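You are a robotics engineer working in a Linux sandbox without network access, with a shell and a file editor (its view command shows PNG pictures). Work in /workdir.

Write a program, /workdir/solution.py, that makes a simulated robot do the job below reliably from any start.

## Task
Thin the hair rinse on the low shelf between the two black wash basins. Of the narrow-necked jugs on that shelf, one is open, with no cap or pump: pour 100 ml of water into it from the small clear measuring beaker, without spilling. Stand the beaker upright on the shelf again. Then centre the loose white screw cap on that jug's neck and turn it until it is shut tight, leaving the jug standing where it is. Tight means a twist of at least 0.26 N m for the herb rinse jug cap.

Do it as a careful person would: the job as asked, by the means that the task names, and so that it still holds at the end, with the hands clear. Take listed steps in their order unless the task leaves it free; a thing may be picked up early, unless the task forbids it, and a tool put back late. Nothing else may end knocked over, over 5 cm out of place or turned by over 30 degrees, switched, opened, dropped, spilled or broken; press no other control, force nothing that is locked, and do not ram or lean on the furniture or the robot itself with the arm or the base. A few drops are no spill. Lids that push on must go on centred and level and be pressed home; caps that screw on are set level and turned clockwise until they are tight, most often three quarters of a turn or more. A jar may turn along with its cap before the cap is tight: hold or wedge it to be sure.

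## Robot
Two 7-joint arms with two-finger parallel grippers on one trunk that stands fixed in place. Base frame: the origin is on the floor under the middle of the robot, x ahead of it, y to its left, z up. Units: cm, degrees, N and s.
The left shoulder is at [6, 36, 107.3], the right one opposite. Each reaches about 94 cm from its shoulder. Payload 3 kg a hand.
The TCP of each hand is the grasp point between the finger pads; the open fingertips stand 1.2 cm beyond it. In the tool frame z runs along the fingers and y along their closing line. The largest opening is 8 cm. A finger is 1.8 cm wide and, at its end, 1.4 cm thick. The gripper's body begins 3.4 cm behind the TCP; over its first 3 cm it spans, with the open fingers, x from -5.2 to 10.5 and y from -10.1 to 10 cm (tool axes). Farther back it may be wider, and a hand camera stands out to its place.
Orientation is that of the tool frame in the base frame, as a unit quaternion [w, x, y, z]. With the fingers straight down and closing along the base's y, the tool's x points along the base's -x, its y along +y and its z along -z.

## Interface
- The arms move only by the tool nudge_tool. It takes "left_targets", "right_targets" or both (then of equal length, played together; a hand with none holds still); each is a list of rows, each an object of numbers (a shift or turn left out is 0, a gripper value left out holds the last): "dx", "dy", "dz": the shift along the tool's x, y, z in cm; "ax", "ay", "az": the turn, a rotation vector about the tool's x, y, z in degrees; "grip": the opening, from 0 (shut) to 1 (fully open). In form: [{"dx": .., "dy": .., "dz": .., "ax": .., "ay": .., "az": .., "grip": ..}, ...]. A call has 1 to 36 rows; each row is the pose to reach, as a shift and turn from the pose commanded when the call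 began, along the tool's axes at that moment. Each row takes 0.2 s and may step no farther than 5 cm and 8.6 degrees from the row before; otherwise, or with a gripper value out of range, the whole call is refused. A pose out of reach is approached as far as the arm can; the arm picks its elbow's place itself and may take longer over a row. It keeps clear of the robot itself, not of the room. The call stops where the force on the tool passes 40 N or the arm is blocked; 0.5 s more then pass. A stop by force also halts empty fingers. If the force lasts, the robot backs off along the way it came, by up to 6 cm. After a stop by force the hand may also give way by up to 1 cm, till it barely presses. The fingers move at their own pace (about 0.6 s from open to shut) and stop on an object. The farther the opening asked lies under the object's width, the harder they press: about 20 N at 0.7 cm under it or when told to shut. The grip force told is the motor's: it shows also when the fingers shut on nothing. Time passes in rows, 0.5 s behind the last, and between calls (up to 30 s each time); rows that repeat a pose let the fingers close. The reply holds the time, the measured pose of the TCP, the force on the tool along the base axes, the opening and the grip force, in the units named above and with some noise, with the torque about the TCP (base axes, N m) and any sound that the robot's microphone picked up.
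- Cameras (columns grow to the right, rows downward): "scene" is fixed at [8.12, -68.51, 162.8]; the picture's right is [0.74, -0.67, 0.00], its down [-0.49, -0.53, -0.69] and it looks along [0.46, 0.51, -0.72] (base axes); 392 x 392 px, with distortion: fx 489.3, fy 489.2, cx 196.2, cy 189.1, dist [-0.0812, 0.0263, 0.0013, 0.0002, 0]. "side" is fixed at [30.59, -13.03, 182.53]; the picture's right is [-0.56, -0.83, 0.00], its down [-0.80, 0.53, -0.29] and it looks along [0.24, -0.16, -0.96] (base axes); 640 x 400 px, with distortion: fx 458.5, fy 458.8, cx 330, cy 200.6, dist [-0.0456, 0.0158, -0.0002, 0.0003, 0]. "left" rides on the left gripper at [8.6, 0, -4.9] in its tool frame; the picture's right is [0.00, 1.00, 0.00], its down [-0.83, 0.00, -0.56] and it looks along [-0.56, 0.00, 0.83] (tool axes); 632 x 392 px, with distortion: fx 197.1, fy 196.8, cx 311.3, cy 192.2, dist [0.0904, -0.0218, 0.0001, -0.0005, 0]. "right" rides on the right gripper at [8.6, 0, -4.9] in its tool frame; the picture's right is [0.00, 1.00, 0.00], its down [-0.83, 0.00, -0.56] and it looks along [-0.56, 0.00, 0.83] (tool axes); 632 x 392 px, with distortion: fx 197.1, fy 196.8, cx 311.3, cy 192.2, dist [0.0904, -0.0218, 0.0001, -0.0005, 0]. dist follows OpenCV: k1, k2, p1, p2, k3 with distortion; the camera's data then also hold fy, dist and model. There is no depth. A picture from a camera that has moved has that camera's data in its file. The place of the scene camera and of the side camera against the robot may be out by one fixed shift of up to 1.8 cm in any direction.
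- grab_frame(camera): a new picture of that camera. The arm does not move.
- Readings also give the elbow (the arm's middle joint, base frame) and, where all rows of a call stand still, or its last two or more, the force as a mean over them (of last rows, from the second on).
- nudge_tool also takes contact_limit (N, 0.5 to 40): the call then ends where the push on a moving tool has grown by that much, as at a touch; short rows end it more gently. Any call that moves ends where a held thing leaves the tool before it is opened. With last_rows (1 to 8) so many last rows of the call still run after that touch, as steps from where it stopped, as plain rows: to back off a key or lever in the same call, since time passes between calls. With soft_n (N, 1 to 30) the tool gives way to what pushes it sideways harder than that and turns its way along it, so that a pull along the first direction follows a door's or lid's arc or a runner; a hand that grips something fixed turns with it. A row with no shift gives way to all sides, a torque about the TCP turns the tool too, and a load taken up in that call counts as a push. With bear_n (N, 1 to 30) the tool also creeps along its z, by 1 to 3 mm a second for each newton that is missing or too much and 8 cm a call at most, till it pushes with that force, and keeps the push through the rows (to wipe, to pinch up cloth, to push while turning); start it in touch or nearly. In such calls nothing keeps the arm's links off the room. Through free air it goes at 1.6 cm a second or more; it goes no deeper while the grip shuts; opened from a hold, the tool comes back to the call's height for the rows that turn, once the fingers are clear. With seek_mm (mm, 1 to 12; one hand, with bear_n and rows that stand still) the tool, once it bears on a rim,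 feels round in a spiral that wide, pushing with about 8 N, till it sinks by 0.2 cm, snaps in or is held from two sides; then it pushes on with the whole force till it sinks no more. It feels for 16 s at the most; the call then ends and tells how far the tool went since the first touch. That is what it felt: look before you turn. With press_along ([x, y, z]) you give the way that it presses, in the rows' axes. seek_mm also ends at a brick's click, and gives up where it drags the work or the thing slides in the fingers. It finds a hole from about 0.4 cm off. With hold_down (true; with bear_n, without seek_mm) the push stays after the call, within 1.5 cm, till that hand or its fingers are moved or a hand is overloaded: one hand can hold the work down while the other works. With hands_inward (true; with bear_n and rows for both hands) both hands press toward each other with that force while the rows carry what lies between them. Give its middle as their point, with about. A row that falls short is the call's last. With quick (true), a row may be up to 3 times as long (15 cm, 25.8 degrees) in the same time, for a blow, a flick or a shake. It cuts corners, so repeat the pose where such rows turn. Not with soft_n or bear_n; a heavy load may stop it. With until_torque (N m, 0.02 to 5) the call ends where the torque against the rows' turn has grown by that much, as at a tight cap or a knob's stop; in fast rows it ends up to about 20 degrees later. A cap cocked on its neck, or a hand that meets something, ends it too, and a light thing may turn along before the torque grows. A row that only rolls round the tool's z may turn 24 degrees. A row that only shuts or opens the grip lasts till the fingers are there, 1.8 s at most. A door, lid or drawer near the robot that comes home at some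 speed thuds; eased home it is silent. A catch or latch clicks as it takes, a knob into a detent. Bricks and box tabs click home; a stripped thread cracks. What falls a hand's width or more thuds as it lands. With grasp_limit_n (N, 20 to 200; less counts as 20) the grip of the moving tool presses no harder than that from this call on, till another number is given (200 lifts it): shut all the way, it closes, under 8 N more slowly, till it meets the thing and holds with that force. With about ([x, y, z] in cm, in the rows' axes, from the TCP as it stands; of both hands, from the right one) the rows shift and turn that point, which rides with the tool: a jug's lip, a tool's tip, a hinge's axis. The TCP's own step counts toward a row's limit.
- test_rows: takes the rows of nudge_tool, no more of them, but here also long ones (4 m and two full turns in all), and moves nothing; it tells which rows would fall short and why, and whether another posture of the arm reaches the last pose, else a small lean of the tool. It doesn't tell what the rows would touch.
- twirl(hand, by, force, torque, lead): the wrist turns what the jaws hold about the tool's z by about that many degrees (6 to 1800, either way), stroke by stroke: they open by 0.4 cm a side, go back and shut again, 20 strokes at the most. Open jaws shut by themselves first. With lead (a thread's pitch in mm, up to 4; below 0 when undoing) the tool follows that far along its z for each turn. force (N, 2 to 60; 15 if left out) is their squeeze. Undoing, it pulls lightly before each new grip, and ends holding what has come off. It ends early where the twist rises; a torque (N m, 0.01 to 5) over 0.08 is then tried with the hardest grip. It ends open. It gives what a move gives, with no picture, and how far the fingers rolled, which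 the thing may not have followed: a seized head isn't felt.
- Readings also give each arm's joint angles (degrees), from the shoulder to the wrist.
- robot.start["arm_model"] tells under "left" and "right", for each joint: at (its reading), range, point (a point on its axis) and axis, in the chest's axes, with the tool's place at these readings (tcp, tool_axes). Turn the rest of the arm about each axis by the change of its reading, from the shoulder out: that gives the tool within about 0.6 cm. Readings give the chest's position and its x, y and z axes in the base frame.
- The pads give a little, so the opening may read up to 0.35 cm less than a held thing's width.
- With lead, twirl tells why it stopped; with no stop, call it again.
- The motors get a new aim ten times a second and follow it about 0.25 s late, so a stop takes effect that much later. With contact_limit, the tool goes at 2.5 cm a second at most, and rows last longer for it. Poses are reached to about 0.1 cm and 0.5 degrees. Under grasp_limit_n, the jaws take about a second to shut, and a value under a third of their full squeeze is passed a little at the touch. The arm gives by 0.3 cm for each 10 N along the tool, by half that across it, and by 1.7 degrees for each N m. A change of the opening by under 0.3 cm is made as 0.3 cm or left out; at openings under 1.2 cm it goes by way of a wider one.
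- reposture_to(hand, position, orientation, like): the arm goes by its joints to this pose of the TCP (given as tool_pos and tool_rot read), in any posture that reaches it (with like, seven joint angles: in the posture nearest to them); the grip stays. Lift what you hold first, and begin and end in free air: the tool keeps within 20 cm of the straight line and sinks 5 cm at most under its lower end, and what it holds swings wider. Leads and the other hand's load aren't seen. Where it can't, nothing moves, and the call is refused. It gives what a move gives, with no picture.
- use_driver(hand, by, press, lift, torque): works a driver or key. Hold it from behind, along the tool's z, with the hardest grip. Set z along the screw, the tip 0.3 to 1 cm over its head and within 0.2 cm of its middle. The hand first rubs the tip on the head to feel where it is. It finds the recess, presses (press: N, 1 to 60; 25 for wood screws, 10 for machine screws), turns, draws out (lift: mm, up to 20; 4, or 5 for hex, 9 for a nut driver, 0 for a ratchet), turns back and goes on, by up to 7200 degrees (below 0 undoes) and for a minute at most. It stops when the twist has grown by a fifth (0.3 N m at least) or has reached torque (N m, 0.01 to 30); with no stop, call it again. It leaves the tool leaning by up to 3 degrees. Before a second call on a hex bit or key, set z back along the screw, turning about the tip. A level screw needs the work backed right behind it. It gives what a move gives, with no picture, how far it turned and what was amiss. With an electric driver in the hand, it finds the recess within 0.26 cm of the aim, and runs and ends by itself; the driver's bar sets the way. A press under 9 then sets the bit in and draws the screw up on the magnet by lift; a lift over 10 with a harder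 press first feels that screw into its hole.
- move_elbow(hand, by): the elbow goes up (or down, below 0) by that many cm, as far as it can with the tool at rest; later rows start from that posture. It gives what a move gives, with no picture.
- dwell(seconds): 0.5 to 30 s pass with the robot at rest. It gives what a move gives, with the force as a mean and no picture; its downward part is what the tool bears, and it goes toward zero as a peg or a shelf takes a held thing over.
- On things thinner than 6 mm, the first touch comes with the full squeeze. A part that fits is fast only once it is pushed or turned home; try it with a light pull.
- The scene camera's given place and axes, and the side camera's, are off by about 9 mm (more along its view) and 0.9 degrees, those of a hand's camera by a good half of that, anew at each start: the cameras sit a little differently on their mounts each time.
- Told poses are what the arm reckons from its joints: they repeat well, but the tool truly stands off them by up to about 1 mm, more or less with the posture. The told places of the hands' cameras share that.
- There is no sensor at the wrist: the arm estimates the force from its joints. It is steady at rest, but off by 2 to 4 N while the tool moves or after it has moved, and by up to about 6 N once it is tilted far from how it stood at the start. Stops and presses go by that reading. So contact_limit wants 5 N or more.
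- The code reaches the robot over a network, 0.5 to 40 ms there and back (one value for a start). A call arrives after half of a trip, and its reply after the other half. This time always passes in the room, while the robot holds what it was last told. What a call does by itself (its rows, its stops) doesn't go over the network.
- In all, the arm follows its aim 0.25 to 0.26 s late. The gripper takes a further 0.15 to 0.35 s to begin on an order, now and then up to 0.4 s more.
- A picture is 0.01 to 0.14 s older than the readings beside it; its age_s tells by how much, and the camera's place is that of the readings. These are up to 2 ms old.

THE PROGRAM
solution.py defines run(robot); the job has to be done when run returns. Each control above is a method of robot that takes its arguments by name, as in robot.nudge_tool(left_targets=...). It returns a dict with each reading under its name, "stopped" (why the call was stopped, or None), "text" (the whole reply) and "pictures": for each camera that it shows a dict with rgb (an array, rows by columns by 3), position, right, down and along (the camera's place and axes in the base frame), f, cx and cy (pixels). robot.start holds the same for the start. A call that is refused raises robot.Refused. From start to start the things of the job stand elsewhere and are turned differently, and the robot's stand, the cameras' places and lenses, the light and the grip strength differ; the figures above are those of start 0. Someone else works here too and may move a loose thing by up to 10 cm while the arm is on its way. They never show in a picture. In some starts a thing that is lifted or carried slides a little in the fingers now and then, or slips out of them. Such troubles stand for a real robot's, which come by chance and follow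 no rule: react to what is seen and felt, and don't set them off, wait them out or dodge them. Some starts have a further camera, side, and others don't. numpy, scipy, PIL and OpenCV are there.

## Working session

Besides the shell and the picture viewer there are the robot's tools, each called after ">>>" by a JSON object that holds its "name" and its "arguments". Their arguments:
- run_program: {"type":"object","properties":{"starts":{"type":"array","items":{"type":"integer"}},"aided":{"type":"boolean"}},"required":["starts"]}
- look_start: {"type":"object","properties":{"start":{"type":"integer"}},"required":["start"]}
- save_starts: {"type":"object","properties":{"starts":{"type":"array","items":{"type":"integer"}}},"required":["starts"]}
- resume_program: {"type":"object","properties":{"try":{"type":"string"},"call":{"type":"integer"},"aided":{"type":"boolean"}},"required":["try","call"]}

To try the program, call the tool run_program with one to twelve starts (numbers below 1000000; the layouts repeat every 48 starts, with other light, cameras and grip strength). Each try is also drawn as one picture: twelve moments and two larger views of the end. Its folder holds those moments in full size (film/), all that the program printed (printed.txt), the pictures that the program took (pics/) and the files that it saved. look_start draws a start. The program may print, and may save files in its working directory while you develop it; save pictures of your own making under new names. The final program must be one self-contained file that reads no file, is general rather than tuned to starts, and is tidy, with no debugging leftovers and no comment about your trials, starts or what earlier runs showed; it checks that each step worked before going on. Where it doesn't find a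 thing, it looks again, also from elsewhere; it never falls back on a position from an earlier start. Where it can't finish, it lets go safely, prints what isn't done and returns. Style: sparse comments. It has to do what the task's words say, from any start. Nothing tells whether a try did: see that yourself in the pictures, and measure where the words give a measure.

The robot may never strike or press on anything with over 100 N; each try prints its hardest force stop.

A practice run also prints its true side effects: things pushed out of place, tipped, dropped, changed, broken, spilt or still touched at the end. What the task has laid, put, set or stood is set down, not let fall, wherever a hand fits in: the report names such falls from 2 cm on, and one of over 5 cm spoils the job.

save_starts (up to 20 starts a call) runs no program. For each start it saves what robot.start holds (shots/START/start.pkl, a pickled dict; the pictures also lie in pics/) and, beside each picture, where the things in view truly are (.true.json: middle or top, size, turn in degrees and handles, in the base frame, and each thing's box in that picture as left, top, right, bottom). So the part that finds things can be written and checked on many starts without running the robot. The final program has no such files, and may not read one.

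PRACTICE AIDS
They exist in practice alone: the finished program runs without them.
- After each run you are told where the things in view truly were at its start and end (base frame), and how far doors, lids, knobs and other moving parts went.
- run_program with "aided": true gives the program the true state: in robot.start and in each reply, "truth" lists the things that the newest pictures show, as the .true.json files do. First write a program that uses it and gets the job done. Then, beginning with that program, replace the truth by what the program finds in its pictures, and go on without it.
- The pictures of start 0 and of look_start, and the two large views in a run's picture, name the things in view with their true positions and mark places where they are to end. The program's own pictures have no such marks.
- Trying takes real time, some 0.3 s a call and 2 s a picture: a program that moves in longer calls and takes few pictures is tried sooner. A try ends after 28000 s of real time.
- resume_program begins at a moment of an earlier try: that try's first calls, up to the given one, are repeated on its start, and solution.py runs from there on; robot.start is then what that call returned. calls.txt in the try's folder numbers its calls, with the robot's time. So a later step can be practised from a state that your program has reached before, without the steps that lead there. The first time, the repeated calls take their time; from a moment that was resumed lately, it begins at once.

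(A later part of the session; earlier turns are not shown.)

```bash
cd /workdir && sed -n 1,520p solution.py
```

```text
"""Pours 100 ml from the measuring beaker into the open jug, then screws the cap on tight.

The right arm does the work and its hand camera does the measuring. Units: cm, degrees, ml, N.
"""
import itertools

import cv2
import numpy as np
from scipy.optimize import brentq, least_squares
from scipy.spatial.transform import Rotation

DOSE, ENOUGH = 100.0, 94.0
ROW_HEIGHT = 92.2
JUG_HEIGHT, JUG_PITCH, NECK_HALF_WIDTH = 26.8, 11.8, 1.5
CAP_RADIUS, CAP_HEIGHT = 2.1, 1.8
JAR_RADIUS, JAR_HEIGHT = 5.4, 22.0
BEAKER_HEIGHT, BEAKER_FLOOR, BORE_FOOT, BORE_TOP, RIM_RADIUS = 10.0, 0.2, 2.55, 3.25, 3.29
OPENING = 8.0
UP = np.array([0.0, 0.0, 1.0])


class Unfinished(Exception):
    pass


class Slipped(Unfinished):
    pass


# Geometry. A pose is a pair of a position and a rotation matrix.

def rotation(vector):
    return Rotation.from_rotvec(vector, degrees=True).as_matrix()


def turn_of(matrix):
    return Rotation.from_matrix(matrix).as_rotvec(degrees=True)


def forward(heading, pitch=0.0):
    """Fingers along the heading and pitched down, camera on top."""
    return rotation([0, 0, heading]) @ rotation([0, pitch, 0]) @ [[0, 0, 1], [0, -1, 0], [1, 0, 0]]


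def downward(yaw=0.0, roll=0.0, lean=0.0):
    """Fingers down, camera toward the robot."""
    return rotation([roll, lean, 0]) @ rotation([0, 0, yaw]) @ np.diag([-1.0, 1.0, -1.0])


def apart(a, b):
    return np.linalg.norm(a[0] - b[0]), np.linalg.norm(turn_of(a[1].T @ b[1]))


def between(poses, step=2.5, turn=7.0):
    """Poses along straight lines through the given ones, without the first."""
    path = []
    for a, b in zip(poses, poses[1:]):
        shift, angle = apart(a, b)
        count = int(max(1, np.ceil(shift / step), np.ceil(angle / turn)))
        spin = turn_of(a[1].T @ b[1])
        path += [(a[0] + (b[0] - a[0]) * t, a[1] @ rotation(spin * t))
                 for t in np.arange(1, count + 1) / count]
    return path


def circle(count):
    angle = np.linspace(0, 2 * np.pi, count, endpoint=False)
    return np.column_stack([np.cos(angle), np.sin(angle), np.zeros(count)])


def bore(height):
    return BORE_FOOT + (BORE_TOP - BORE_FOOT) * height / BEAKER_HEIGHT


def volume(level, tilt=0.0):
    """Water in the beaker when its surface crosses the axis at that level."""
    height = BEAKER_FLOOR + (BEAKER_HEIGHT - BEAKER_FLOOR) * (np.arange(1000) + 0.5) / 1000
    radius = bore(height)
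    u = np.clip((height - level) / max(np.tan(np.radians(tilt)), 0.01) / radius, -1, 1)
    return np.mean(radius ** 2 * (np.arccos(u) - u * np.sqrt(1 - u * u))) * (BEAKER_HEIGHT - BEAKER_FLOOR)


def brim_tilt(water):
    """The tilt at which that much water just reaches the lip."""
    def held(tilt):
        return volume(BEAKER_HEIGHT - BORE_TOP * np.tan(np.radians(tilt)), tilt)
    return brentq(lambda tilt: held(tilt) - np.clip(water, held(85.0), held(1.0)), 1.0, 85.0)


# Vision

class View:
    """A picture. The mount is the error in the camera's told place: a shift and a turn."""

    def __init__(self, picture, mount=np.zeros(6)):
        self.picture = picture
        self.colour = cv2.GaussianBlur(picture['rgb'].astype(np.float32), (0, 0), 0.6)
        self.grey = self.colour.mean(axis=2)
        self.slope = np.dstack(np.gradient(self.grey)[::-1])
        self.remount(mount)

    def remount(self, mount):
        axes = np.column_stack([self.picture[key] for key in ('right', 'down', 'along')])
        self.eye = self.picture['position'] + axes @ mount[:3]
        self.axes = axes @ rotation(mount[3:])

    def lens(self):
        p = self.picture
        matrix = np.array([[p['f'], 0, p['cx']], [0, p.get('fy', p['f']), p['cy']], [0, 0, 1.0]])
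        return matrix, np.asarray(p.get('dist', np.zeros(5)), float)

    def rays(self, pixels):
        flat = cv2.undistortPointsIter(np.reshape(pixels, (-1, 1, 2)), *self.lens(), None, None, (3, 30, 1e-9))
        return np.column_stack([flat.reshape(-1, 2), np.ones(len(flat))])

    def project(self, points):
        matrix, (k1, k2, p1, p2, k3) = self.lens()
        local = (points - self.eye) @ self.axes
        depth = np.maximum(local[..., 2], 1e-3)
        x, y = np.clip(local[..., 0] / depth, -2, 2), np.clip(local[..., 1] / depth, -1.5, 1.5)
        r2 = x * x + y * y
        gain = 1 + r2 * (k1 + r2 * (k2 + r2 * k3))
        return (matrix[0, 0] * (x * gain + 2 * p1 * x * y + p2 * (r2 + 2 * x * x)) + matrix[0, 2],
                matrix[1, 1] * (y * gain + 2 * p2 * x * y + p1 * (r2 + 2 * y * y)) + matrix[1, 2])

    def sample(self, image, points):
        """The image's values at the points, NaN outside the picture."""
        u, v = (a.astype(np.float32).reshape(-1, a.shape[-1]) for a in self.project(points))
        values = cv2.remap(image, u, v, cv2.INTER_LINEAR, borderValue=(np.nan,) * 4)
        return values.reshape(points.shape[:-1] + image.shape[2:])


def features(view):
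    grey = cv2.createCLAHE(2.0, (6, 4)).apply(cv2.cvtColor(view.picture['rgb'], cv2.COLOR_RGB2GRAY))
    points, codes = cv2.SIFT_create(2500, contrastThreshold=0.015,
                                    enable_precise_upscale=True).detectAndCompute(grey, None)
    if len(points) < 20:
        raise Unfinished('the hand camera shows nothing')
    return view.rays(np.array([point.pt for point in points])), np.sqrt(codes / codes.sum(1, keepdims=True))


def epipolar_error(a, b, rays_a, rays_b):
    essential = a.axes.T @ np.cross(b.eye - a.eye, b.axes.T).T
    line_a, line_b = rays_b @ essential.T, rays_a @ essential
    size = np.sqrt((line_a[:, :2] ** 2 + line_b[:, :2] ** 2).sum(1))
    return a.picture['f'] * (rays_a * line_a).sum(1) / size


def calibrate(views):
    """The mount with which the views agree best on the features that they share, None if too few."""
    pairs = []
    for (a, (rays_a, codes_a)), (b, (rays_b, codes_b)) in itertools.combinations(
            [(view, features(view)) for view in views], 2):
        if np.linalg.norm(a.eye - b.eye) < 3:
            continue
        likeness = codes_a @ codes_b.T
        match = likeness.argmax(1)
        second, first = np.partition(likeness, -2, axis=1)[:, -2:].T
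        sure = (1 - first < 0.64 * (1 - second)) & (likeness.argmax(0)[match] == np.arange(len(match)))
        ra, rb = rays_a[sure], rays_b[match[sure]]
        keep = (abs(epipolar_error(a, b, ra, rb)) < 8) & (np.linalg.norm(ra - rb, axis=1) > 0.02)
        if keep.sum() > 8:
            pairs.append((a, b, ra[keep], rb[keep]))

    def errors(mount):
        for view in views:
            view.remount(mount)
        return np.concatenate([epipolar_error(*pair) for pair in pairs] + [mount / 2])

    mount = np.zeros(6)
    for scale in (2.0, 0.5):
        mount = least_squares(errors, mount, loss='cauchy', f_scale=scale).x
    return mount if (abs(errors(mount)) < 1).sum() > 150 else None


class Plane:
    """A level grid onto which pictures are laid to search them."""

    def __init__(self, low, high, z, step):
        x, y = np.meshgrid(np.arange(low[0], high[0], step), np.arange(low[1], high[1], step), indexing='ij')
        self.points, self.step = np.dstack([x, y, np.full_like(x, z)]), step

    def offsets(self, reach):
        line = np.arange(-int(reach / self.step), int(reach / self.step) + 1) * self.step
        return line[:, None] + 1j * line

    def discs(self, image, radius):
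        """How much higher the image is within the radius than just outside it."""
        r = abs(self.offsets(2 * radius)) / radius
        inside, outside = r < 0.85, (r > 1.4) & (r < 2)
        return cv2.filter2D(np.nan_to_num(image), -1, inside / inside.sum() - outside / outside.sum())

    def rings(self, views, radius):
        """How well edges follow a ring of that radius, over the views that show it."""
        offset = self.offsets(radius + 0.5)
        band = np.exp(-((abs(offset) - radius) / 0.15) ** 2)
        kernel = band * np.exp(2j * np.angle(offset)) / band.sum()
        votes, seen = 0, 0
        for view in views:
            grey = view.sample(view.grey, self.points)
            dx, dy = np.gradient(grey, self.step)
            slope = np.nan_to_num(dx + 1j * dy)
            field = slope ** 2 / (abs(slope) ** 2 + 15 ** 2)
            votes += cv2.filter2D(field.real, -1, kernel.real) + cv2.filter2D(field.imag, -1, kernel.imag)
            seen += cv2.filter2D(np.isfinite(grey).astype(np.float32), -1, abs(kernel))
        return votes / np.maximum(seen, 0.6 * len(views))

    def peak(self, score):
        index = np.unravel_index(score.argmax(), score.shape)
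        return self.points[index], score[index]


def climb(score, guess, spread):
    """Maximises a score that takes a batch of parameter rows."""
    random, best = np.random.default_rng(0), np.asarray(guess, float)
    for k in range(16):
        tries = best + random.normal(size=(200, len(best))) * spread * 0.8 ** k
        tries[0] = best
        values = score(tries)
        best = tries[values.argmax()]
    return best, values.max()


def alignment(view, outlines, softness):
    """How well the picture's edges run along closed outlines, point by point, from -1 to 1."""
    u, v = view.project(outlines)
    along = np.roll(u + 1j * v, 1, -1) - np.roll(u + 1j * v, -1, -1)
    slope = np.nan_to_num(view.sample(view.slope, outlines)) @ (1, 1j)
    return -((slope * np.exp(-1j * np.angle(along))) ** 2).real / (abs(slope) ** 2 + softness ** 2)


def contrast(a, b, scale):
    return np.nan_to_num(np.tanh((a - b) / scale))


def ridge(view, centres, outline, width):
    """How much brighter an outline is than its two sides, from -1 to 1."""
    scales = np.array([1 - width, 1, 1 + width])[:, None, None, None]
    inner, on, outer = view.sample(view.grey, centres[:, None] + scales * outline)
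    return (contrast(on, inner, 10) + contrast(on, outer, 10)).mean(-1) / 2


def find_row(view, cap_top):
    """The place between the yellow and the lilac jug cap."""
    plane = Plane((30, -75), (100, 15), cap_top, 0.25)
    red, green, blue = np.moveaxis(view.sample(view.colour, plane.points), -1, 0)
    light = red + green + blue + 90
    yellow = plane.discs((np.minimum(red, green) - blue) / light, CAP_RADIUS) / 0.25
    lilac = plane.discs((blue + 0.3 * red - 1.3 * green) / light, CAP_RADIUS) / 0.05
    slack, shift = np.ones((7, 7), np.uint8), round(JUG_PITCH / plane.step)
    both = np.minimum(np.roll(cv2.dilate(yellow, slack), shift, 1), np.roll(cv2.dilate(lilac, slack), -shift, 1))
    return plane.peak(cv2.GaussianBlur(both, (0, 0), 2))


def fit_neck(views, guess, spread):
    """The neck's mouth is a rounded square: x, y, z and its turn."""
    rays = circle(64)
    outline = NECK_HALF_WIDTH * rays / ((abs(rays) ** 3.2).sum(1) ** (1 / 3.2))[:, None]

    def score(rows):
        turned = outline @ rotation(rows[:, 3:] * UP).transpose(0, 2, 1)
        return np.mean([ridge(view, rows[:, :3], turned, 0.11) for view in views], axis=0)
    return climb(score, guess, spread)


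def fit_standing_beaker(views, guess, spread=(0.3, 0.3, 0.15)):
    """The middle of the rim."""
    def score(rows):
        return np.mean([ridge(view, rows, RIM_RADIUS * circle(96), 0.05) for view in views], axis=0)
    return climb(score, guess, spread)


def fit_level(views, rims):
    """The water's depth in the standing beaker: its surface is bluer and darker than the wall."""
    levels = np.arange(BEAKER_FLOOR + 0.05, BEAKER_HEIGHT - 0.5, 0.02)
    score = 0
    for view, rim in zip(views, rims):
        middles = rim + (levels - BEAKER_HEIGHT)[:, None] * UP
        red, green, blue = np.moveaxis(view.colour, -1, 0)
        tint = (green + blue) / 2 - red - 0.15 * view.grey
        inner, outer = (view.sample(tint, middles[:, None] + (bore(levels) + side)[:, None, None] * circle(128))
                        for side in (-0.15, 0.15))
        score += contrast(inner, outer, 5).mean(-1) / len(views)
    score = cv2.GaussianBlur(score, (0, 0), 2).ravel()
    return levels[score.argmax()], score.max()


def find_cap(views, plane):
    """The middle of the white cap's top."""
    white = [plane.discs(view.sample(view.colour.min(axis=2), plane.points) / 255, CAP_RADIUS) for view in views]
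    guess, _ = plane.peak(np.mean(white, axis=0) * np.clip(plane.rings(views, CAP_RADIUS) + 0.3, 0, 1))
    out = circle(72)

    def brighter(view, tops):
        edge = tops[:, None] + CAP_RADIUS * out
        edge -= CAP_HEIGHT * UP * (((view.eye - edge) * out).sum(-1, keepdims=True) > 0)
        gap = 1.3 * np.linalg.norm(guess - view.eye) / view.picture['f']
        return contrast(*view.sample(view.grey, np.array([edge - gap * out, edge + gap * out])), 100).mean(-1)
    return climb(lambda rows: np.mean([brighter(view, rows) for view in views], axis=0), guess, (0.3, 0.3, 0))


def handle_bearing(view, neck):
    """The direction from the neck in which the jug's white handle stands out."""
    bearings = np.arange(175, 265)
    points = neck - 4.5 * UP + np.linspace(4, 6.5, 20)[:, None, None] * circle(360)[bearings]
    light = np.nan_to_num(view.sample(view.grey, points)).mean(0)
    return bearings[np.convolve(light, np.ones(11), 'same').argmax()]


class HeldBeaker:
    """The beaker's pose in the hand: its origin is the middle of the rim, its x the axis."""
    name, width = 'beaker', (5.5, 7.0)

    def __init__(self, view, tool, rim, heading):
        self.first = (rim - tool[0]) @ tool[1], tool[1].T @ forward(heading)
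        self.slide = np.zeros(2)
        self.bias, _ = climb(lambda rows: self.match(view, tool, rows), np.zeros(5), (0.15, 0.1, 0.15, 1.5, 1.5))

    @property
    def pose(self):
        return self.first[0] + np.insert(self.slide, 1, 0), self.first[1]

    def match(self, view, tool, changes):
        axes = tool[1] @ rotation(np.insert(changes[:, 3:], 0, 0, axis=1)) @ self.first[1]
        middles = tool[0] + (self.first[0] + changes[:, None, :3]) @ tool[1].T
        out = np.roll(circle(72), 1, axis=1) @ axes.transpose(0, 2, 1)
        outer, inner = (alignment(view, middles + (RIM_RADIUS + side) * out, 2.5) for side in (0.11, -0.09))
        return (outer + 0.5 * inner).mean(-1)

    def update(self, view, tool):
        """Between the pads it can slide along the hand's x and, less readily, its z."""
        slides = np.array(list(itertools.product(np.arange(-45, 46) * 0.06, np.arange(-9, 13) * 0.08)))
        score = self.match(view, tool, self.bias + slides @ np.eye(5)[[0, 2]])
        best = np.argmax(score - 0.15 * abs(slides[:, 1]) - 0.12 * abs(slides - self.slide).clip(max=0.4).sum(1))
        if score[best] > 0.45:
            self.slide = slides[best]


class HeldCap:
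    """The cap's pose in the hand: its origin is the middle of the top, its z the axis."""
    name, width = 'cap', (3.7, 4.6)

    def __init__(self, depth):
        self.place, self.seen = np.array([0, 0, -depth, 0]), False

    @property
    def pose(self):
        return self.place[:3], rotation([0, self.place[3], 0]) @ downward()

    def update(self, view, tool):
        """The place is the top's x, y and z, and a tilt about the line between the fingers."""
        def match(rows):
            axes = tool[1] @ rotation(rows[:, 3:] * (0, 1, 0)) @ downward()
            out = circle(72) @ axes.transpose(0, 2, 1)
            top = tool[0] + rows[:, None, :3] @ tool[1].T + (CAP_RADIUS - 0.035) * out
            facing = ((view.eye - top) * out).sum(-1) > 0
            foot = top - CAP_HEIGHT * axes[:, None, :, 2]
            return (alignment(view, top, 4) + facing * alignment(view, foot, 4)).mean(-1)
        tries = self.place + np.random.default_rng(0).uniform(-1, 1, (3000, 4)) * (1.2, 0.2, 0.8, 20)
        place, score = max((climb(match, guess, (0.2, 0.05, 0.15, 3))
                            for guess in (self.place, tries[match(tries).argmax()])), key=lambda fit: fit[1])
        if score > 0.7 and (not self.seen or (abs(place - self.place) > (0.3, 0.3, 0.3, 4)).any()):
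            self.place, self.seen = place * (1, 0, 1, abs(place[3]) > 3), True


# The arm and the room it has

class Arm:
    def __init__(self, robot, hand):
        self.robot, self.hand, self.state = robot, hand, robot.start

    def read(self, name):
        return np.array(self.state[f'{self.hand}_{name}'], float)

    @property
    def pose(self):
        return self.read('tool_pos'), Rotation.from_quat(np.roll(self.read('tool_rot'), -1)).as_matrix()

    def rows(self, poses):
        here, axes = self.pose
        return [dict(zip(('dx', 'dy', 'dz', 'ax', 'ay', 'az'), np.r_[(p - here) @ axes, turn_of(axes.T @ r)].tolist()))
                for p, r in poses]

    def nudge(self, rows, **options):
        self.state = self.robot.nudge_tool(**{f'{self.hand}_targets': rows}, **options)
        if 'left the tool' in (self.state['stopped'] or ''):
            raise Slipped('what was held slipped out of the fingers')

    def near(self, pose, shift, angle):
        return (np.array(apart(self.pose, pose)) < (shift, angle)).all()

    def follow(self, poses, **options):
        """False if the path was cut short."""
        for k in range(0, len(poses), 24):
            part = poses[k:k + 24]
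            self.nudge(self.rows(part), **options)
            if self.state['stopped'] or not self.near(part[-1], 2, 8):
                return False
        return True

    def try_move(self, *poses, step=2.5, turn=7.0, **options):
        for path in (poses, poses[-1:]):
            if not self.follow(between([self.pose, *path], step, turn), **options):
                return False
            if self.near(poses[-1], 0.5, 2.5):
                return True
        return False

    def move(self, *poses, **options):
        if not self.try_move(*poses, **options):
            raise Unfinished(f"the arm did not get through ({self.state['stopped'] or 'out of reach'})")

    def can_reach(self, *poses):
        rows = self.rows(between([self.pose, *poses], 6.0, 15.0))
        reply = self.robot.test_rows(**{f'{self.hand}_targets': rows})
        return 'every row is in reach' in reply['text']

    def reposture(self, pose, like):
        orientation = np.roll(Rotation.from_matrix(pose[1]).as_quat(), 1)
        self.state = self.robot.reposture_to(hand=self.hand, position=pose[0].tolist(),
                                             orientation=orientation.tolist(), like=like)
        self.move(pose)

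    def shut(self, force=200):
        for _ in range(3):
            self.nudge([{'grip': 0.0}] * 3, grasp_limit_n=force)
            if self.read('grasp_force') > 5:
                break

    def open(self, width):
        """Slackens a hard grip first, or a thin wall may cling to one pad."""
        if self.read('grasp_force') > 25:
            self.shut(20)
        for asked in (width, width - 0.4) * 3:
            self.nudge([{'grip': asked / OPENING}] * 3)
            if self.read('width') > asked - 0.3:
                return
        raise Unfinished('the fingers do not open')

    def holds(self, least, most):
        return least < self.read('width') < most and self.read('grasp_force') > 5

    def ease(self, gap=0.0):
        """Draws the tool back by as much as the arm gives under its push, and by the gap."""
        self.nudge([{'dz': -0.03 * max(float(self.read('ft_force')[2]), 0.0) - gap}] * 2)

    def rest(self, seconds=0.5):
        self.state = self.robot.dwell(seconds=seconds)


def box(*ranges):
    return np.array(list(itertools.product(*(np.linspace(a, b, int((b - a) / 1.5) + 2) for a, b in ranges))))


HAND = np.vstack([
    box((-1, 1), (4, 6), (-3.4, 1.2)), box((-1, 1), (-6, -4), (-3.4, 1.2)),
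    box((-1.7, 1.7), (-10.2, 10.2), (-6.4, -3.4)), box((-2.7, 2.7), (-10.2, 10.2), (-10.4, -7)),
    box((-5.2, -2.7), (-1.6, 1.6), (-9.6, -4.4)), box((3, 10.5), (-1.3, 1.3), (-9, -3.5)),
    *(5 * circle(16) - depth * UP for depth in range(11, 30, 3))])


def swept(poses, shape=HAND):
    return np.vstack([p + shape @ r.T for p, r in [poses[0]] + between(poses, 2.0, 10.0)])


def clearance(points, posts):
    """The gap from the points to upright cylinders, given as x, y, top and radius."""
    posts = np.asarray(posts)
    side = np.hypot(points[:, :1] - posts[:, 0], points[:, 1:2] - posts[:, 1]) - posts[:, 3]
    above = points[:, 2:] - posts[:, 2]
    return np.min(np.hypot(side.clip(0), above.clip(0)) + np.maximum(side, above).clip(max=0))


def jug_posts(neck):
    return [np.r_[neck + offset, radius] for offset, radius in (
        ((0, 0, 0.3), 2.1), ((0, 0, -4), 4.0), ((0, 0, -7), 6.0), ((-4, -3.4, -4), 1.6))]


def fittings(row):
    """The capped jugs, the pump jug, the strainer and the basins, from the middle of the row of jugs."""
    return jug_posts(row + (0, JUG_PITCH, 0)) + jug_posts(row - (0, JUG_PITCH, 0)) + [
        np.r_[row + offset, radius] for offset, radius in (
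            ((4.4, 25.8, -4), 7.6), ((4.4, 25.8, 9), 2.5), ((-1, 22.3, 9), 2.0), ((-15.1, 27.1, -23.3), 3.8),
            ((-14, 46, -2), 16.7), ((-14, -39, -2), 16.7))]


# The job

PARKED = [38.0, 28.0, 122.0]
SIDE_POSTURE = [55, 5, -30, 140, -105, 45, -40]
DOWN_POSTURE = [0, -10, 0, 130, 0, 60, 0]
SURVEY = [((-12, 0, 16), downward()), ((-8, 2, 12), downward(45)), ((-3, 6, 9), downward(90)),
          ((-12, 0, 10), downward(30, roll=-25)), ((-12, 0, 8), downward(lean=-18)),
          ((-12, 0, 10), downward(-30, roll=25)), ((-3, -6, 9), downward(-90)),
          ((-8, -2, 12), downward(-45)), ((-6, 0, 7), downward())]
CAP_LOOKOUTS = [((-8, 0, 8), downward()), ((-9, 7, 9), downward(30)), ((-9, -7, 9), downward(-30)),
                ((-13, 0, 8), downward(lean=-15))]
NECK_LOOKOUTS = [((-3, -6, 9), downward(-90)), ((-8, -7, 9), downward(-75)), ((-3, 6, 9), downward(90))]
# Pitch of the fingers, their depth under the rim, and how far they stay short of the beaker's axis.
BEAKER_GRASPS = [(0, 3.0, 0.35), (10, 2.2, 0.5), (16, 1.6, 0.55), (22, 1.4, 0.55)]
POUR_HEADING = -40
POUR_STEP = 1.0  # of tilt in a row
POUR_LAG = 4.0  # the water stands a little over the lip, which is worth this much tilt
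CAP_DEPTH = 0.35  # of the grasp point under the cap's top: held deeper, its wall can catch on a pad
CAP_LEAD = 0.4
CAP_SEAT = 0.7  # of the cap's top over the neck, before it is turned
CAP_YAW = 55  # of the hand, where it begins to turn the cap


class Job:
    def __init__(self, robot):
        self.robot, self.arm = robot, Arm(robot, 'right')
        self.mount = np.zeros(6)
        self.row = self.neck = self.neck_turn = self.beaker = self.cap = self.jar = None
        self.held = self.heading = self.cap_path = None
        self.pours = 0
        self.to_do = ['pour the water', 'stand the beaker on the shelf', 'screw the cap on']

    def work(self):
        idle = Arm(self.robot, 'left')
```

```bash
cd /workdir && sed -n 520,970p solution.py; cp solution.py final_v2.py; md5sum solution.py
```

```text
        idle = Arm(self.robot, 'left')
        idle.try_move((np.array(PARKED), idle.pose[1]))
        self.find_jugs()
        self.survey()
        self.add_water()
        self.close_jug()

    def look(self):
        self.arm.rest()
        return View(self.robot.grab_frame(camera='right')['pictures']['right'], self.mount)

    def check_held(self):
        """Follows what is held if it has slid in the fingers. Returns the view."""
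        view = self.look()
        if not self.arm.holds(*self.held.width):
            raise Slipped(f'the {self.held.name} slipped out of the fingers')
        self.held.update(view, self.arm.pose)
        return view

    def placing(self, point, axes):
        """The hand's pose that gives the held thing that pose."""
        hand = axes @ self.held.pose[1].T
        return point - hand @ self.held.pose[0], hand

    def grasp(self, kind):
        self.arm.shut()
        return self.arm.holds(*kind.width)

    def release(self, width=OPENING):
        self.held = None
        self.arm.open(width)

    # Finding things

    def shelf_plane(self, over_shelf):
        return Plane(self.row[:2] - (26, 28), self.row[:2] + (2, 33), self.row[2] - JUG_HEIGHT + over_shelf, 0.12)

    def on_shelf(self, points):
        x, y, _ = np.moveaxis(points - self.row, -1, 0)
        return (x > -20.5) & (x < -4) & (y > -22) & (y < 29)

    def posts(self, *loose):
        return (fittings(self.row) + jug_posts(self.neck) + [np.r_[self.jar, 6.2]]
                + [np.r_[top, radius] for top, radius in loose])

    def find_jugs(self):
        views = [View(self.robot.start['pictures'][name]) for name in ('right', 'left')]
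        start = self.arm.pose[0]
        for shift in ((0, 0, 0), (-4, 10, 0), (-4, 18, -4), (0, -8, 2)):
            if any(shift):
                self.arm.try_move((start + shift, downward(lean=-10)))
                views = [self.look()]
            row, score = max((find_row(view, ROW_HEIGHT) for view in views), key=lambda found: found[1])
            if score > 0.55:
                self.row = row
                return
        raise Unfinished('the row of jugs was not found')

    def survey(self):
        for shift in ((0, 0, 0), (-2, 2, 1), (-1, -3, 2)):
            views = []
            for offset, axes in SURVEY:
                self.arm.try_move((self.row + offset + shift, axes))
                views.append(self.look())
                if len(views) == 1:
                    self.row = find_row(views[0], self.row[2])[0]
            mount = calibrate(views)
            if mount is None:
                continue
            self.mount = mount
            self.row = find_row(views[0], self.row[2])[0]
            if not self.see_neck(views, [views[2], views[6]]):
                continue
            self.row[2] = self.neck[2]
            if np.linalg.norm(self.neck - self.row) < 1.2:
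                self.row = self.neck.copy()
            plane = self.shelf_plane(JAR_HEIGHT)
            self.jar = plane.peak(plane.rings(views, JAR_RADIUS) * self.on_shelf(plane.points))[0]
            if self.see_beaker(views) and self.see_cap(views):
                return
        raise Unfinished('the open jug, the beaker or the cap was not found')

    def search(self, name, see, lookouts):
        for pose in lookouts:
            self.arm.try_move(pose)
            if see([self.look()]):
                return
        raise Unfinished(f'the {name} was not found')

    def see_neck(self, views, close=None):
        """Its height is measured only when two close views are given."""
        plane = Plane(self.row[:2] - (16, 9), self.row[:2] + (7, 9), self.row[2], 0.08)
        guess, _ = plane.peak(plane.rings(views, 1.6))
        found, score = fit_neck(close or views, np.r_[guess, 0], (0.3, 0.3, 0.3 if close else 0, 20))
        if score > 0.55:
            self.neck, self.neck_turn = found[:3], found[3]
        return score > 0.55

    def neck_in_place(self, view):
        """Follows a small shift of the jug."""
        found, score = fit_neck([view], np.r_[self.neck, self.neck_turn], (0.25, 0.25, 0, 4))
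        shift = np.linalg.norm(found[:3] - self.neck)
        if score > 0.55 and shift > 0.15:
            self.neck, self.neck_turn = found[:3], found[3]
        return score > 0.55 or (score > 0.35 and shift < 0.3)

    def see_beaker(self, views):
        plane = self.shelf_plane(BEAKER_HEIGHT - 0.05)
        guess, votes = plane.peak(plane.rings(views, RIM_RADIUS) * self.on_shelf(plane.points))
        rim, score = fit_standing_beaker(views, guess, (0.3, 0.3, 0))
        found = votes + score > 0.85
        if found:
            self.beaker = rim
        return found

    def see_cap(self, views):
        top, score = find_cap(views, self.shelf_plane(CAP_HEIGHT))
        found = score > 0.45 and self.on_shelf(top)
        if found:
            self.cap = top
        return found

    # The water

    def side_lookouts(self):
        x = max(self.row[0] - 20, 40)
        return [(np.r_[x, self.row[1:] + (y, 6)], forward(heading, pitch))
                for y, heading, pitch in ((7, -30, 35), (13, -20, 50), (1, -35, 50), (-4, -45, 40))]

    def beaker_approach(self, heading, pitch, depth, short):
        """Poses above, before and round the beaker."""
        ahead = forward(heading)[:, 2]
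        point = self.beaker - depth * UP - short * ahead
        return [(point - 5 * ahead + 7 * UP, forward(heading, pitch + 12)),
                (point - 2 * ahead + 0.7 * UP, forward(heading, pitch)), (point, forward(heading, pitch))]

    def plan_beaker_grasp(self):
        for grasp in BEAKER_GRASPS:
            options = []
            for heading in range(-50, 11, 10):
                path = self.beaker_approach(heading, *grasp)
                room = clearance(swept([self.arm.pose] + path), self.posts((self.cap, 2.2)))
                options.append((min(room, 1.5) - 0.01 * abs(heading + 20), heading, path))
            for merit, heading, path in sorted(options, reverse=True)[:4]:
                if merit > 0 and self.arm.can_reach(*path):
                    return heading, *grasp
        raise Unfinished('there is no room to grasp the beaker')

    def measure(self, views):
        """The water in the standing beaker, from those views that show its rim well."""
        fits = [(view, *fit_standing_beaker([view], self.beaker)) for view in views]
        fits = [fit for fit in fits if fit[2] > 0.45 and np.linalg.norm(fit[1] - self.beaker) < 0.45]
        level, sureness = fit_level(*list(zip(*fits))[:2]) if fits else (0, 0)
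        return volume(level) if sureness > 0.15 else None

    def take_beaker(self):
        """Grasps the beaker, and returns the water in it."""
        for _ in range(6):
            self.search('beaker', self.see_beaker, self.side_lookouts())
            plan, planned = self.plan_beaker_grasp(), self.beaker
            self.arm.move(self.beaker_approach(*plan)[0])
            views = [self.look()]
            if not self.see_beaker(views) or np.linalg.norm(self.beaker - planned) > 1:
                continue
            above, before, around = self.beaker_approach(*plan)
            if self.arm.try_move(before, around, step=1.0, turn=3.0):
                views.append(self.look())
                rim, score = fit_standing_beaker(views[1:], self.beaker)
                water = self.measure(views) if score > 0.45 and np.linalg.norm(rim - self.beaker) < 0.5 else None
                if water and self.grasp(HeldBeaker):
                    view, self.heading = self.look(), plan[0]
                    self.beaker[:2] = fit_standing_beaker([view], self.beaker)[0][:2]
                    self.held = HeldBeaker(view, self.arm.pose, self.beaker, self.heading)
                    return water
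                self.release()
            self.arm.move(before, above, step=1.0, turn=3.0)
        raise Unfinished('the beaker could not be measured and picked up')

    def holding(self, rim, heading, tilt=0.0):
        return self.placing(rim, forward(heading, tilt))

    def pouring(self, tilt, back=0.0, up=0.0):
        """The lip over the neck, high enough for the beaker's wall to clear it."""
        lip = (self.neck - 0.5 * forward(POUR_HEADING)[:, 2]
               + (-back, 0, up + 0.65 + 1.5 * np.tan(np.radians(min(86 - tilt, 58)))))
        return self.holding(lip - BORE_TOP * forward(POUR_HEADING, tilt)[:, 2], POUR_HEADING, tilt)

    def carrying(self):
        return self.holding(self.row + (-14, 7, 3), -30, 12)

    def pour(self, water, keep):
        """Tilts the beaker over the neck until that much is left. False if the neck is not where it was."""
        first, last = brim_tilt(water) - 4, min(brim_tilt(keep) + POUR_LAG, 87.0)
        ready = min(44.0, first - 3)
        near = min(28.0, ready), 6, 2
        self.arm.move(self.holding(self.beaker + (-1.5, 0, 7), self.heading), self.carrying(), self.pouring(*near),
                      step=1.2, turn=3.0)
        seen = self.neck_in_place(self.check_held())
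        self.arm.move(self.pouring(ready, up=1), step=0.8, turn=2.5)
        seen |= self.neck_in_place(self.check_held())
        if seen:
            self.arm.move(*map(self.pouring, np.linspace(ready, first, 3)), step=0.8, turn=2.0)
            self.check_held()
            self.pours += 1
            # In one brisk sweep: a trickle clings to the beaker's wall and runs back along it.
            tilts = np.linspace(first, last, min(int((last - first) / POUR_STEP) + 2, 37))
            self.arm.nudge(self.arm.rows(map(self.pouring, tilts[1:])))
            self.check_held()
            self.arm.try_move(*map(self.pouring, np.r_[np.arange(last, ready, -2.4), ready]))
        self.arm.move(self.pouring(*near), self.carrying(), step=1.5, turn=4.0)
        return seen

    @staticmethod
    def leaving(pose, heading):
        """Straight back from the beaker until the fingers are off its wall, then up."""
        (point, axes), ahead = pose, forward(heading)[:, 2]
        return [(point - 2.2 * ahead + 0.3 * UP, axes), (point - 5 * ahead + 7 * UP, axes @ rotation([0, -12, 0]))]

    def plan_beaker_place(self):
        """A free spot and a heading that leave room to grasp the cap."""
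        reach, posts = swept(self.cap_approach(*self.plan_cap_grasp()[1:])), self.posts((self.cap, 2.2))
        spots = []
        for x, y in itertools.product(np.arange(-14.5, -10, 1.0), np.arange(-4, 21, 1.0)):
            rim = np.r_[self.row[:2] + (x, y), self.beaker[2]]
            room = min(clearance(reach, [np.r_[rim, 3.5]]), clearance(rim[None] - 9.5 * UP, posts) - 3.5)
            spots.append((min(room, 1.5) - 0.03 * np.linalg.norm(rim - self.beaker), rim))
        options = []
        for (merit, rim), heading in itertools.product(sorted(spots, key=lambda s: -s[0])[:12], range(-50, 11, 10)):
            path = [self.carrying(), self.holding(rim + (-1.5, 0, 7), heading), self.holding(rim, heading)]
            options.append((merit + min(clearance(swept(path), posts), 1.5) - 0.01 * abs(heading + 20), rim, heading, path))
        for merit, rim, heading, path in sorted(options, key=lambda o: -o[0])[:30]:
            if self.arm.can_reach(*path, *self.leaving(path[-1], heading)):
                return rim, heading
        return self.beaker, self.heading

    def stand_beaker(self):
        """Sets the beaker down, and returns the water in it."""
        self.check_held()
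        rim, heading = self.plan_beaker_place()
        self.arm.move(self.holding(rim + (-1.5, 0, 7), heading), self.holding(rim + 2.5 * UP, heading), step=1.5, turn=4.0)
        self.check_held()
        self.arm.try_move(self.holding(rim + 1.2 * UP, heading), step=0.5, turn=2.0)
        self.arm.try_move(self.holding(rim - 1.8 * UP, heading), step=0.13, contact_limit=7)
        self.release()
        self.beaker, views = rim, []
        for pose in self.leaving(self.arm.pose, heading):
            self.arm.try_move(pose, step=0.8, turn=3.0)
            views.append(self.look())
        if not self.see_beaker(views[1:]):
            self.search('standing beaker', self.see_beaker, self.side_lookouts())
        return self.measure(views)

    def add_water(self):
        self.arm.move((self.row + (-14, 0, 14), downward()))
        self.arm.reposture(self.side_lookouts()[0], SIDE_POSTURE)
        for _ in range(6):
            water = self.take_beaker()
            if not self.pours:
                full = water
            if full - water >= ENOUGH:
                self.stand_beaker()
                break
            try:
                self.arm.move(self.holding(self.beaker + 2 * UP, self.heading), step=0.4)
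                self.check_held()
                neck_seen = self.pour(water, full - DOSE)
                water = self.stand_beaker()
            except Slipped as reason:
                print(f'Starting again: {reason}.')
                self.withdraw()
                continue
            if water and full - water >= ENOUGH:
                break
            if not neck_seen:
                self.search('open jug', self.see_neck, self.side_lookouts())
        else:
            raise Unfinished('too little water was poured')
        print(f'Poured {full - water:.0f} ml.')
        self.to_do = self.to_do[2:]
        self.arm.move(self.side_lookouts()[0])
        self.arm.reposture((self.row + (-14, 0, 14), downward()), DOWN_POSTURE)

    # The cap

    def cap_approach(self, yaw, aside):
        axes = downward(yaw)
        point = self.cap - CAP_DEPTH * UP + aside * axes[:, 1]
        return [(np.r_[point[:2], self.row[2] + 6], axes), (point + 5 * UP, axes), (point, axes)]

    def plan_cap_grasp(self, *loose):
        return max((min(clearance(swept(self.cap_approach(yaw, aside)), self.posts(*loose)), 1.5)
                    - 0.005 * abs(yaw) - 0.2 * abs(aside), yaw, aside)
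                   for yaw in range(-40, 41, 10) for aside in (-1.4, -0.7, 0, 0.7, 1.4))

    def take_cap(self):
        """False if the cap was not where it had been seen."""
        self.search('cap', self.see_cap, [(self.row + offset, axes) for offset, axes in CAP_LOOKOUTS])
        (room, *plan), planned = self.plan_cap_grasp((self.beaker, 3.5)), self.cap
        if room < -0.5:
            raise Unfinished('there is no room to grasp the cap')
        high, low, _ = self.cap_approach(*plan)
        self.arm.move(high, low, step=2.0)
        if self.see_cap([self.look()]) and np.linalg.norm(self.cap - planned) < 0.8:
            high, low, (point, axes) = self.cap_approach(*plan)
            self.arm.try_move((point + 0.8 * UP, axes), step=0.5, contact_limit=10)
            self.arm.try_move((point - 1.0 * UP, axes), step=0.1, contact_limit=6)
            on_shelf = abs(self.arm.pose[0][2] - point[2]) < 0.8
            self.arm.ease(0.2)
            if on_shelf and self.grasp(HeldCap):
                self.held, self.cap_path = HeldCap(CAP_DEPTH), (high, low, (point, axes))
            else:
                self.release()
        self.arm.move(low, high, step=1.2)
        return self.held is not None

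    def return_cap(self):
        high, low, (point, axes) = self.cap_path
        self.arm.move(high, low, step=1.5)
        self.arm.try_move((point - 1.0 * UP, axes), step=0.25, contact_limit=7)
        self.arm.ease(0.1)
        self.release()
        self.arm.move(low, high, step=1.5)

    def capping(self, offset):
        return self.placing(self.neck + offset + CAP_HEIGHT * UP, rotation(CAP_YAW * UP))

    def cap_pose(self, cap):
        point, axes = self.arm.pose
        return point + axes @ cap.pose[0], axes @ cap.pose[1]

    def seat_cap(self):
        """Feels round the rim till the cap sinks onto the neck. False if it doesn't, or lies askew in the fingers."""
        lookouts = [(self.neck + offset, axes) for offset, axes in NECK_LOOKOUTS]
        self.arm.move(lookouts[0])
        if not self.neck_in_place(self.check_held()):
            self.search('open jug', self.see_neck, lookouts)
        if not self.held.seen or (abs(self.held.place) > (0.9, 0.5, 1.0, 10)).any():
            return False
        self.arm.move(self.capping((-3, 0, 2.4)), self.capping(0.65 * UP), step=1.0)
        for aside in np.vstack([0 * UP, 0.2 * circle(6), 0.4 * circle(12)]) @ downward(CAP_YAW).T:
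            self.check_held()
            self.arm.move(self.capping(aside + 0.65 * UP))
            self.arm.try_move(self.capping(aside - 1.9 * UP), step=0.15, contact_limit=6)
            top, _ = self.cap_pose(self.held)
            if abs(top[2] - self.neck[2] - CAP_SEAT) < 0.6:
                self.neck = top - CAP_SEAT * UP
                return True
            self.arm.move(self.capping(aside + 0.65 * UP))
        self.arm.move(self.capping((-3, 0, 2.4)), step=1.0)
        return False

    def hold_cap(self, middle, yaw):
        self.release(5.8)
        for _ in range(2):
            self.arm.move((middle, downward(yaw)), turn=8.0)
        if not self.grasp(HeldCap):
            raise Unfinished('the cap is not on the neck')

    def turn_cap(self, angle, rate, press):
        """Turns the cap clockwise under a push. True if the thread resisted."""
        press = min(press, 0.85 * float(self.arm.read('grasp_force')))
        self.arm.nudge([{}] * 6, bear_n=press, hold_down=True)
        before = self.arm.read('moment')[2]
        self.arm.nudge([{'az': a} for a in np.linspace(0, angle, int(angle / rate) + 2)[1:].tolist()],
                       bear_n=press, until_torque=0.9)
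        resisted = 'torque' in (self.arm.state['stopped'] or '') or self.arm.read('moment')[2] - min(before, 0) > 0.4
        self.arm.ease()
        return resisted

    def tighten(self):
        """Runs the cap on lightly, then bears down on it so that the jug stays put while the thread binds."""
        middle = self.neck + (CAP_SEAT - CAP_DEPTH) * UP
        for angle in (115, 115):
            self.hold_cap(middle, CAP_YAW)
            self.turn_cap(angle, 8, 5)
            middle[2] -= CAP_LEAD * angle / 360
        bearings = []
        for angle in [63] + [15] * 16:
            self.hold_cap(middle, 30)
            bearings.append(handle_bearing(self.look(), self.arm.pose[0]))
            # Under this push, the jug follows only a cap that is tight.
            if bearings[0] - bearings[-1] > 3 or self.turn_cap(angle, 5, 22):
                break
            middle[:2] = self.arm.pose[0][:2]
        else:
            raise Unfinished('the cap did not get tight')
        cap = HeldCap(0.5)
        cap.update(self.look(), self.arm.pose)
        top, axes = self.cap_pose(cap)
        if top[2] > self.neck[2] + CAP_SEAT + 0.3 or axes[2, 2] < np.cos(np.radians(7)):
            raise Unfinished('the cap sits crooked')

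    def close_jug(self):
        for _ in range(6):
            try:
                if self.take_cap():
                    if self.seat_cap():
                        break
                    self.return_cap()
            except Slipped as reason:
                print(f'Starting again: {reason}.')
                self.withdraw()
        else:
            raise Unfinished('the cap could not be set on the neck')
        self.tighten()
        self.to_do = []
        print('The cap is tight.')

    # Leaving

    def withdraw(self):
        """Opens the hand and takes it up over the jugs, away from the wall."""
        self.release()
        if self.row is None:
            return
        point, axes = self.arm.pose
        point = point - 1.9 * axes[:, 2]
        clear = np.r_[min(point[0], self.row[0] - 14), point[1], max(point[2], self.row[2] + 10)]
        over = np.r_[max(point[0] - 4, clear[0]), point[1], max(point[2] + 2, self.row[2] + 4)]
        self.arm.try_move((point, axes), (over, axes), (clear, axes), step=1.2)

    def put_down(self):
        """Sets down what is held; where its place can't be reached, on what is under it."""
        try:
            if isinstance(self.held, HeldBeaker):
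                self.stand_beaker()
            elif self.held:
                self.return_cap()
        except (Unfinished, self.robot.Refused):
            if self.held and self.arm.holds(*self.held.width):
                point, axes = self.arm.pose
                self.arm.try_move((np.r_[point[:2], self.row[2] - JUG_HEIGHT], axes), step=0.4, contact_limit=7)


def run(robot):
    job = Job(robot)
    for step in (job.work, job.put_down, job.withdraw):
        try:
            step()
        except (Unfinished, robot.Refused) as reason:
            print(f'Stopped: {reason}.')
    if job.to_do:
        print(f"Not done: {', '.join(job.to_do)}.")
b6c97c97376710e45f2421709ef3852d  solution.py
```

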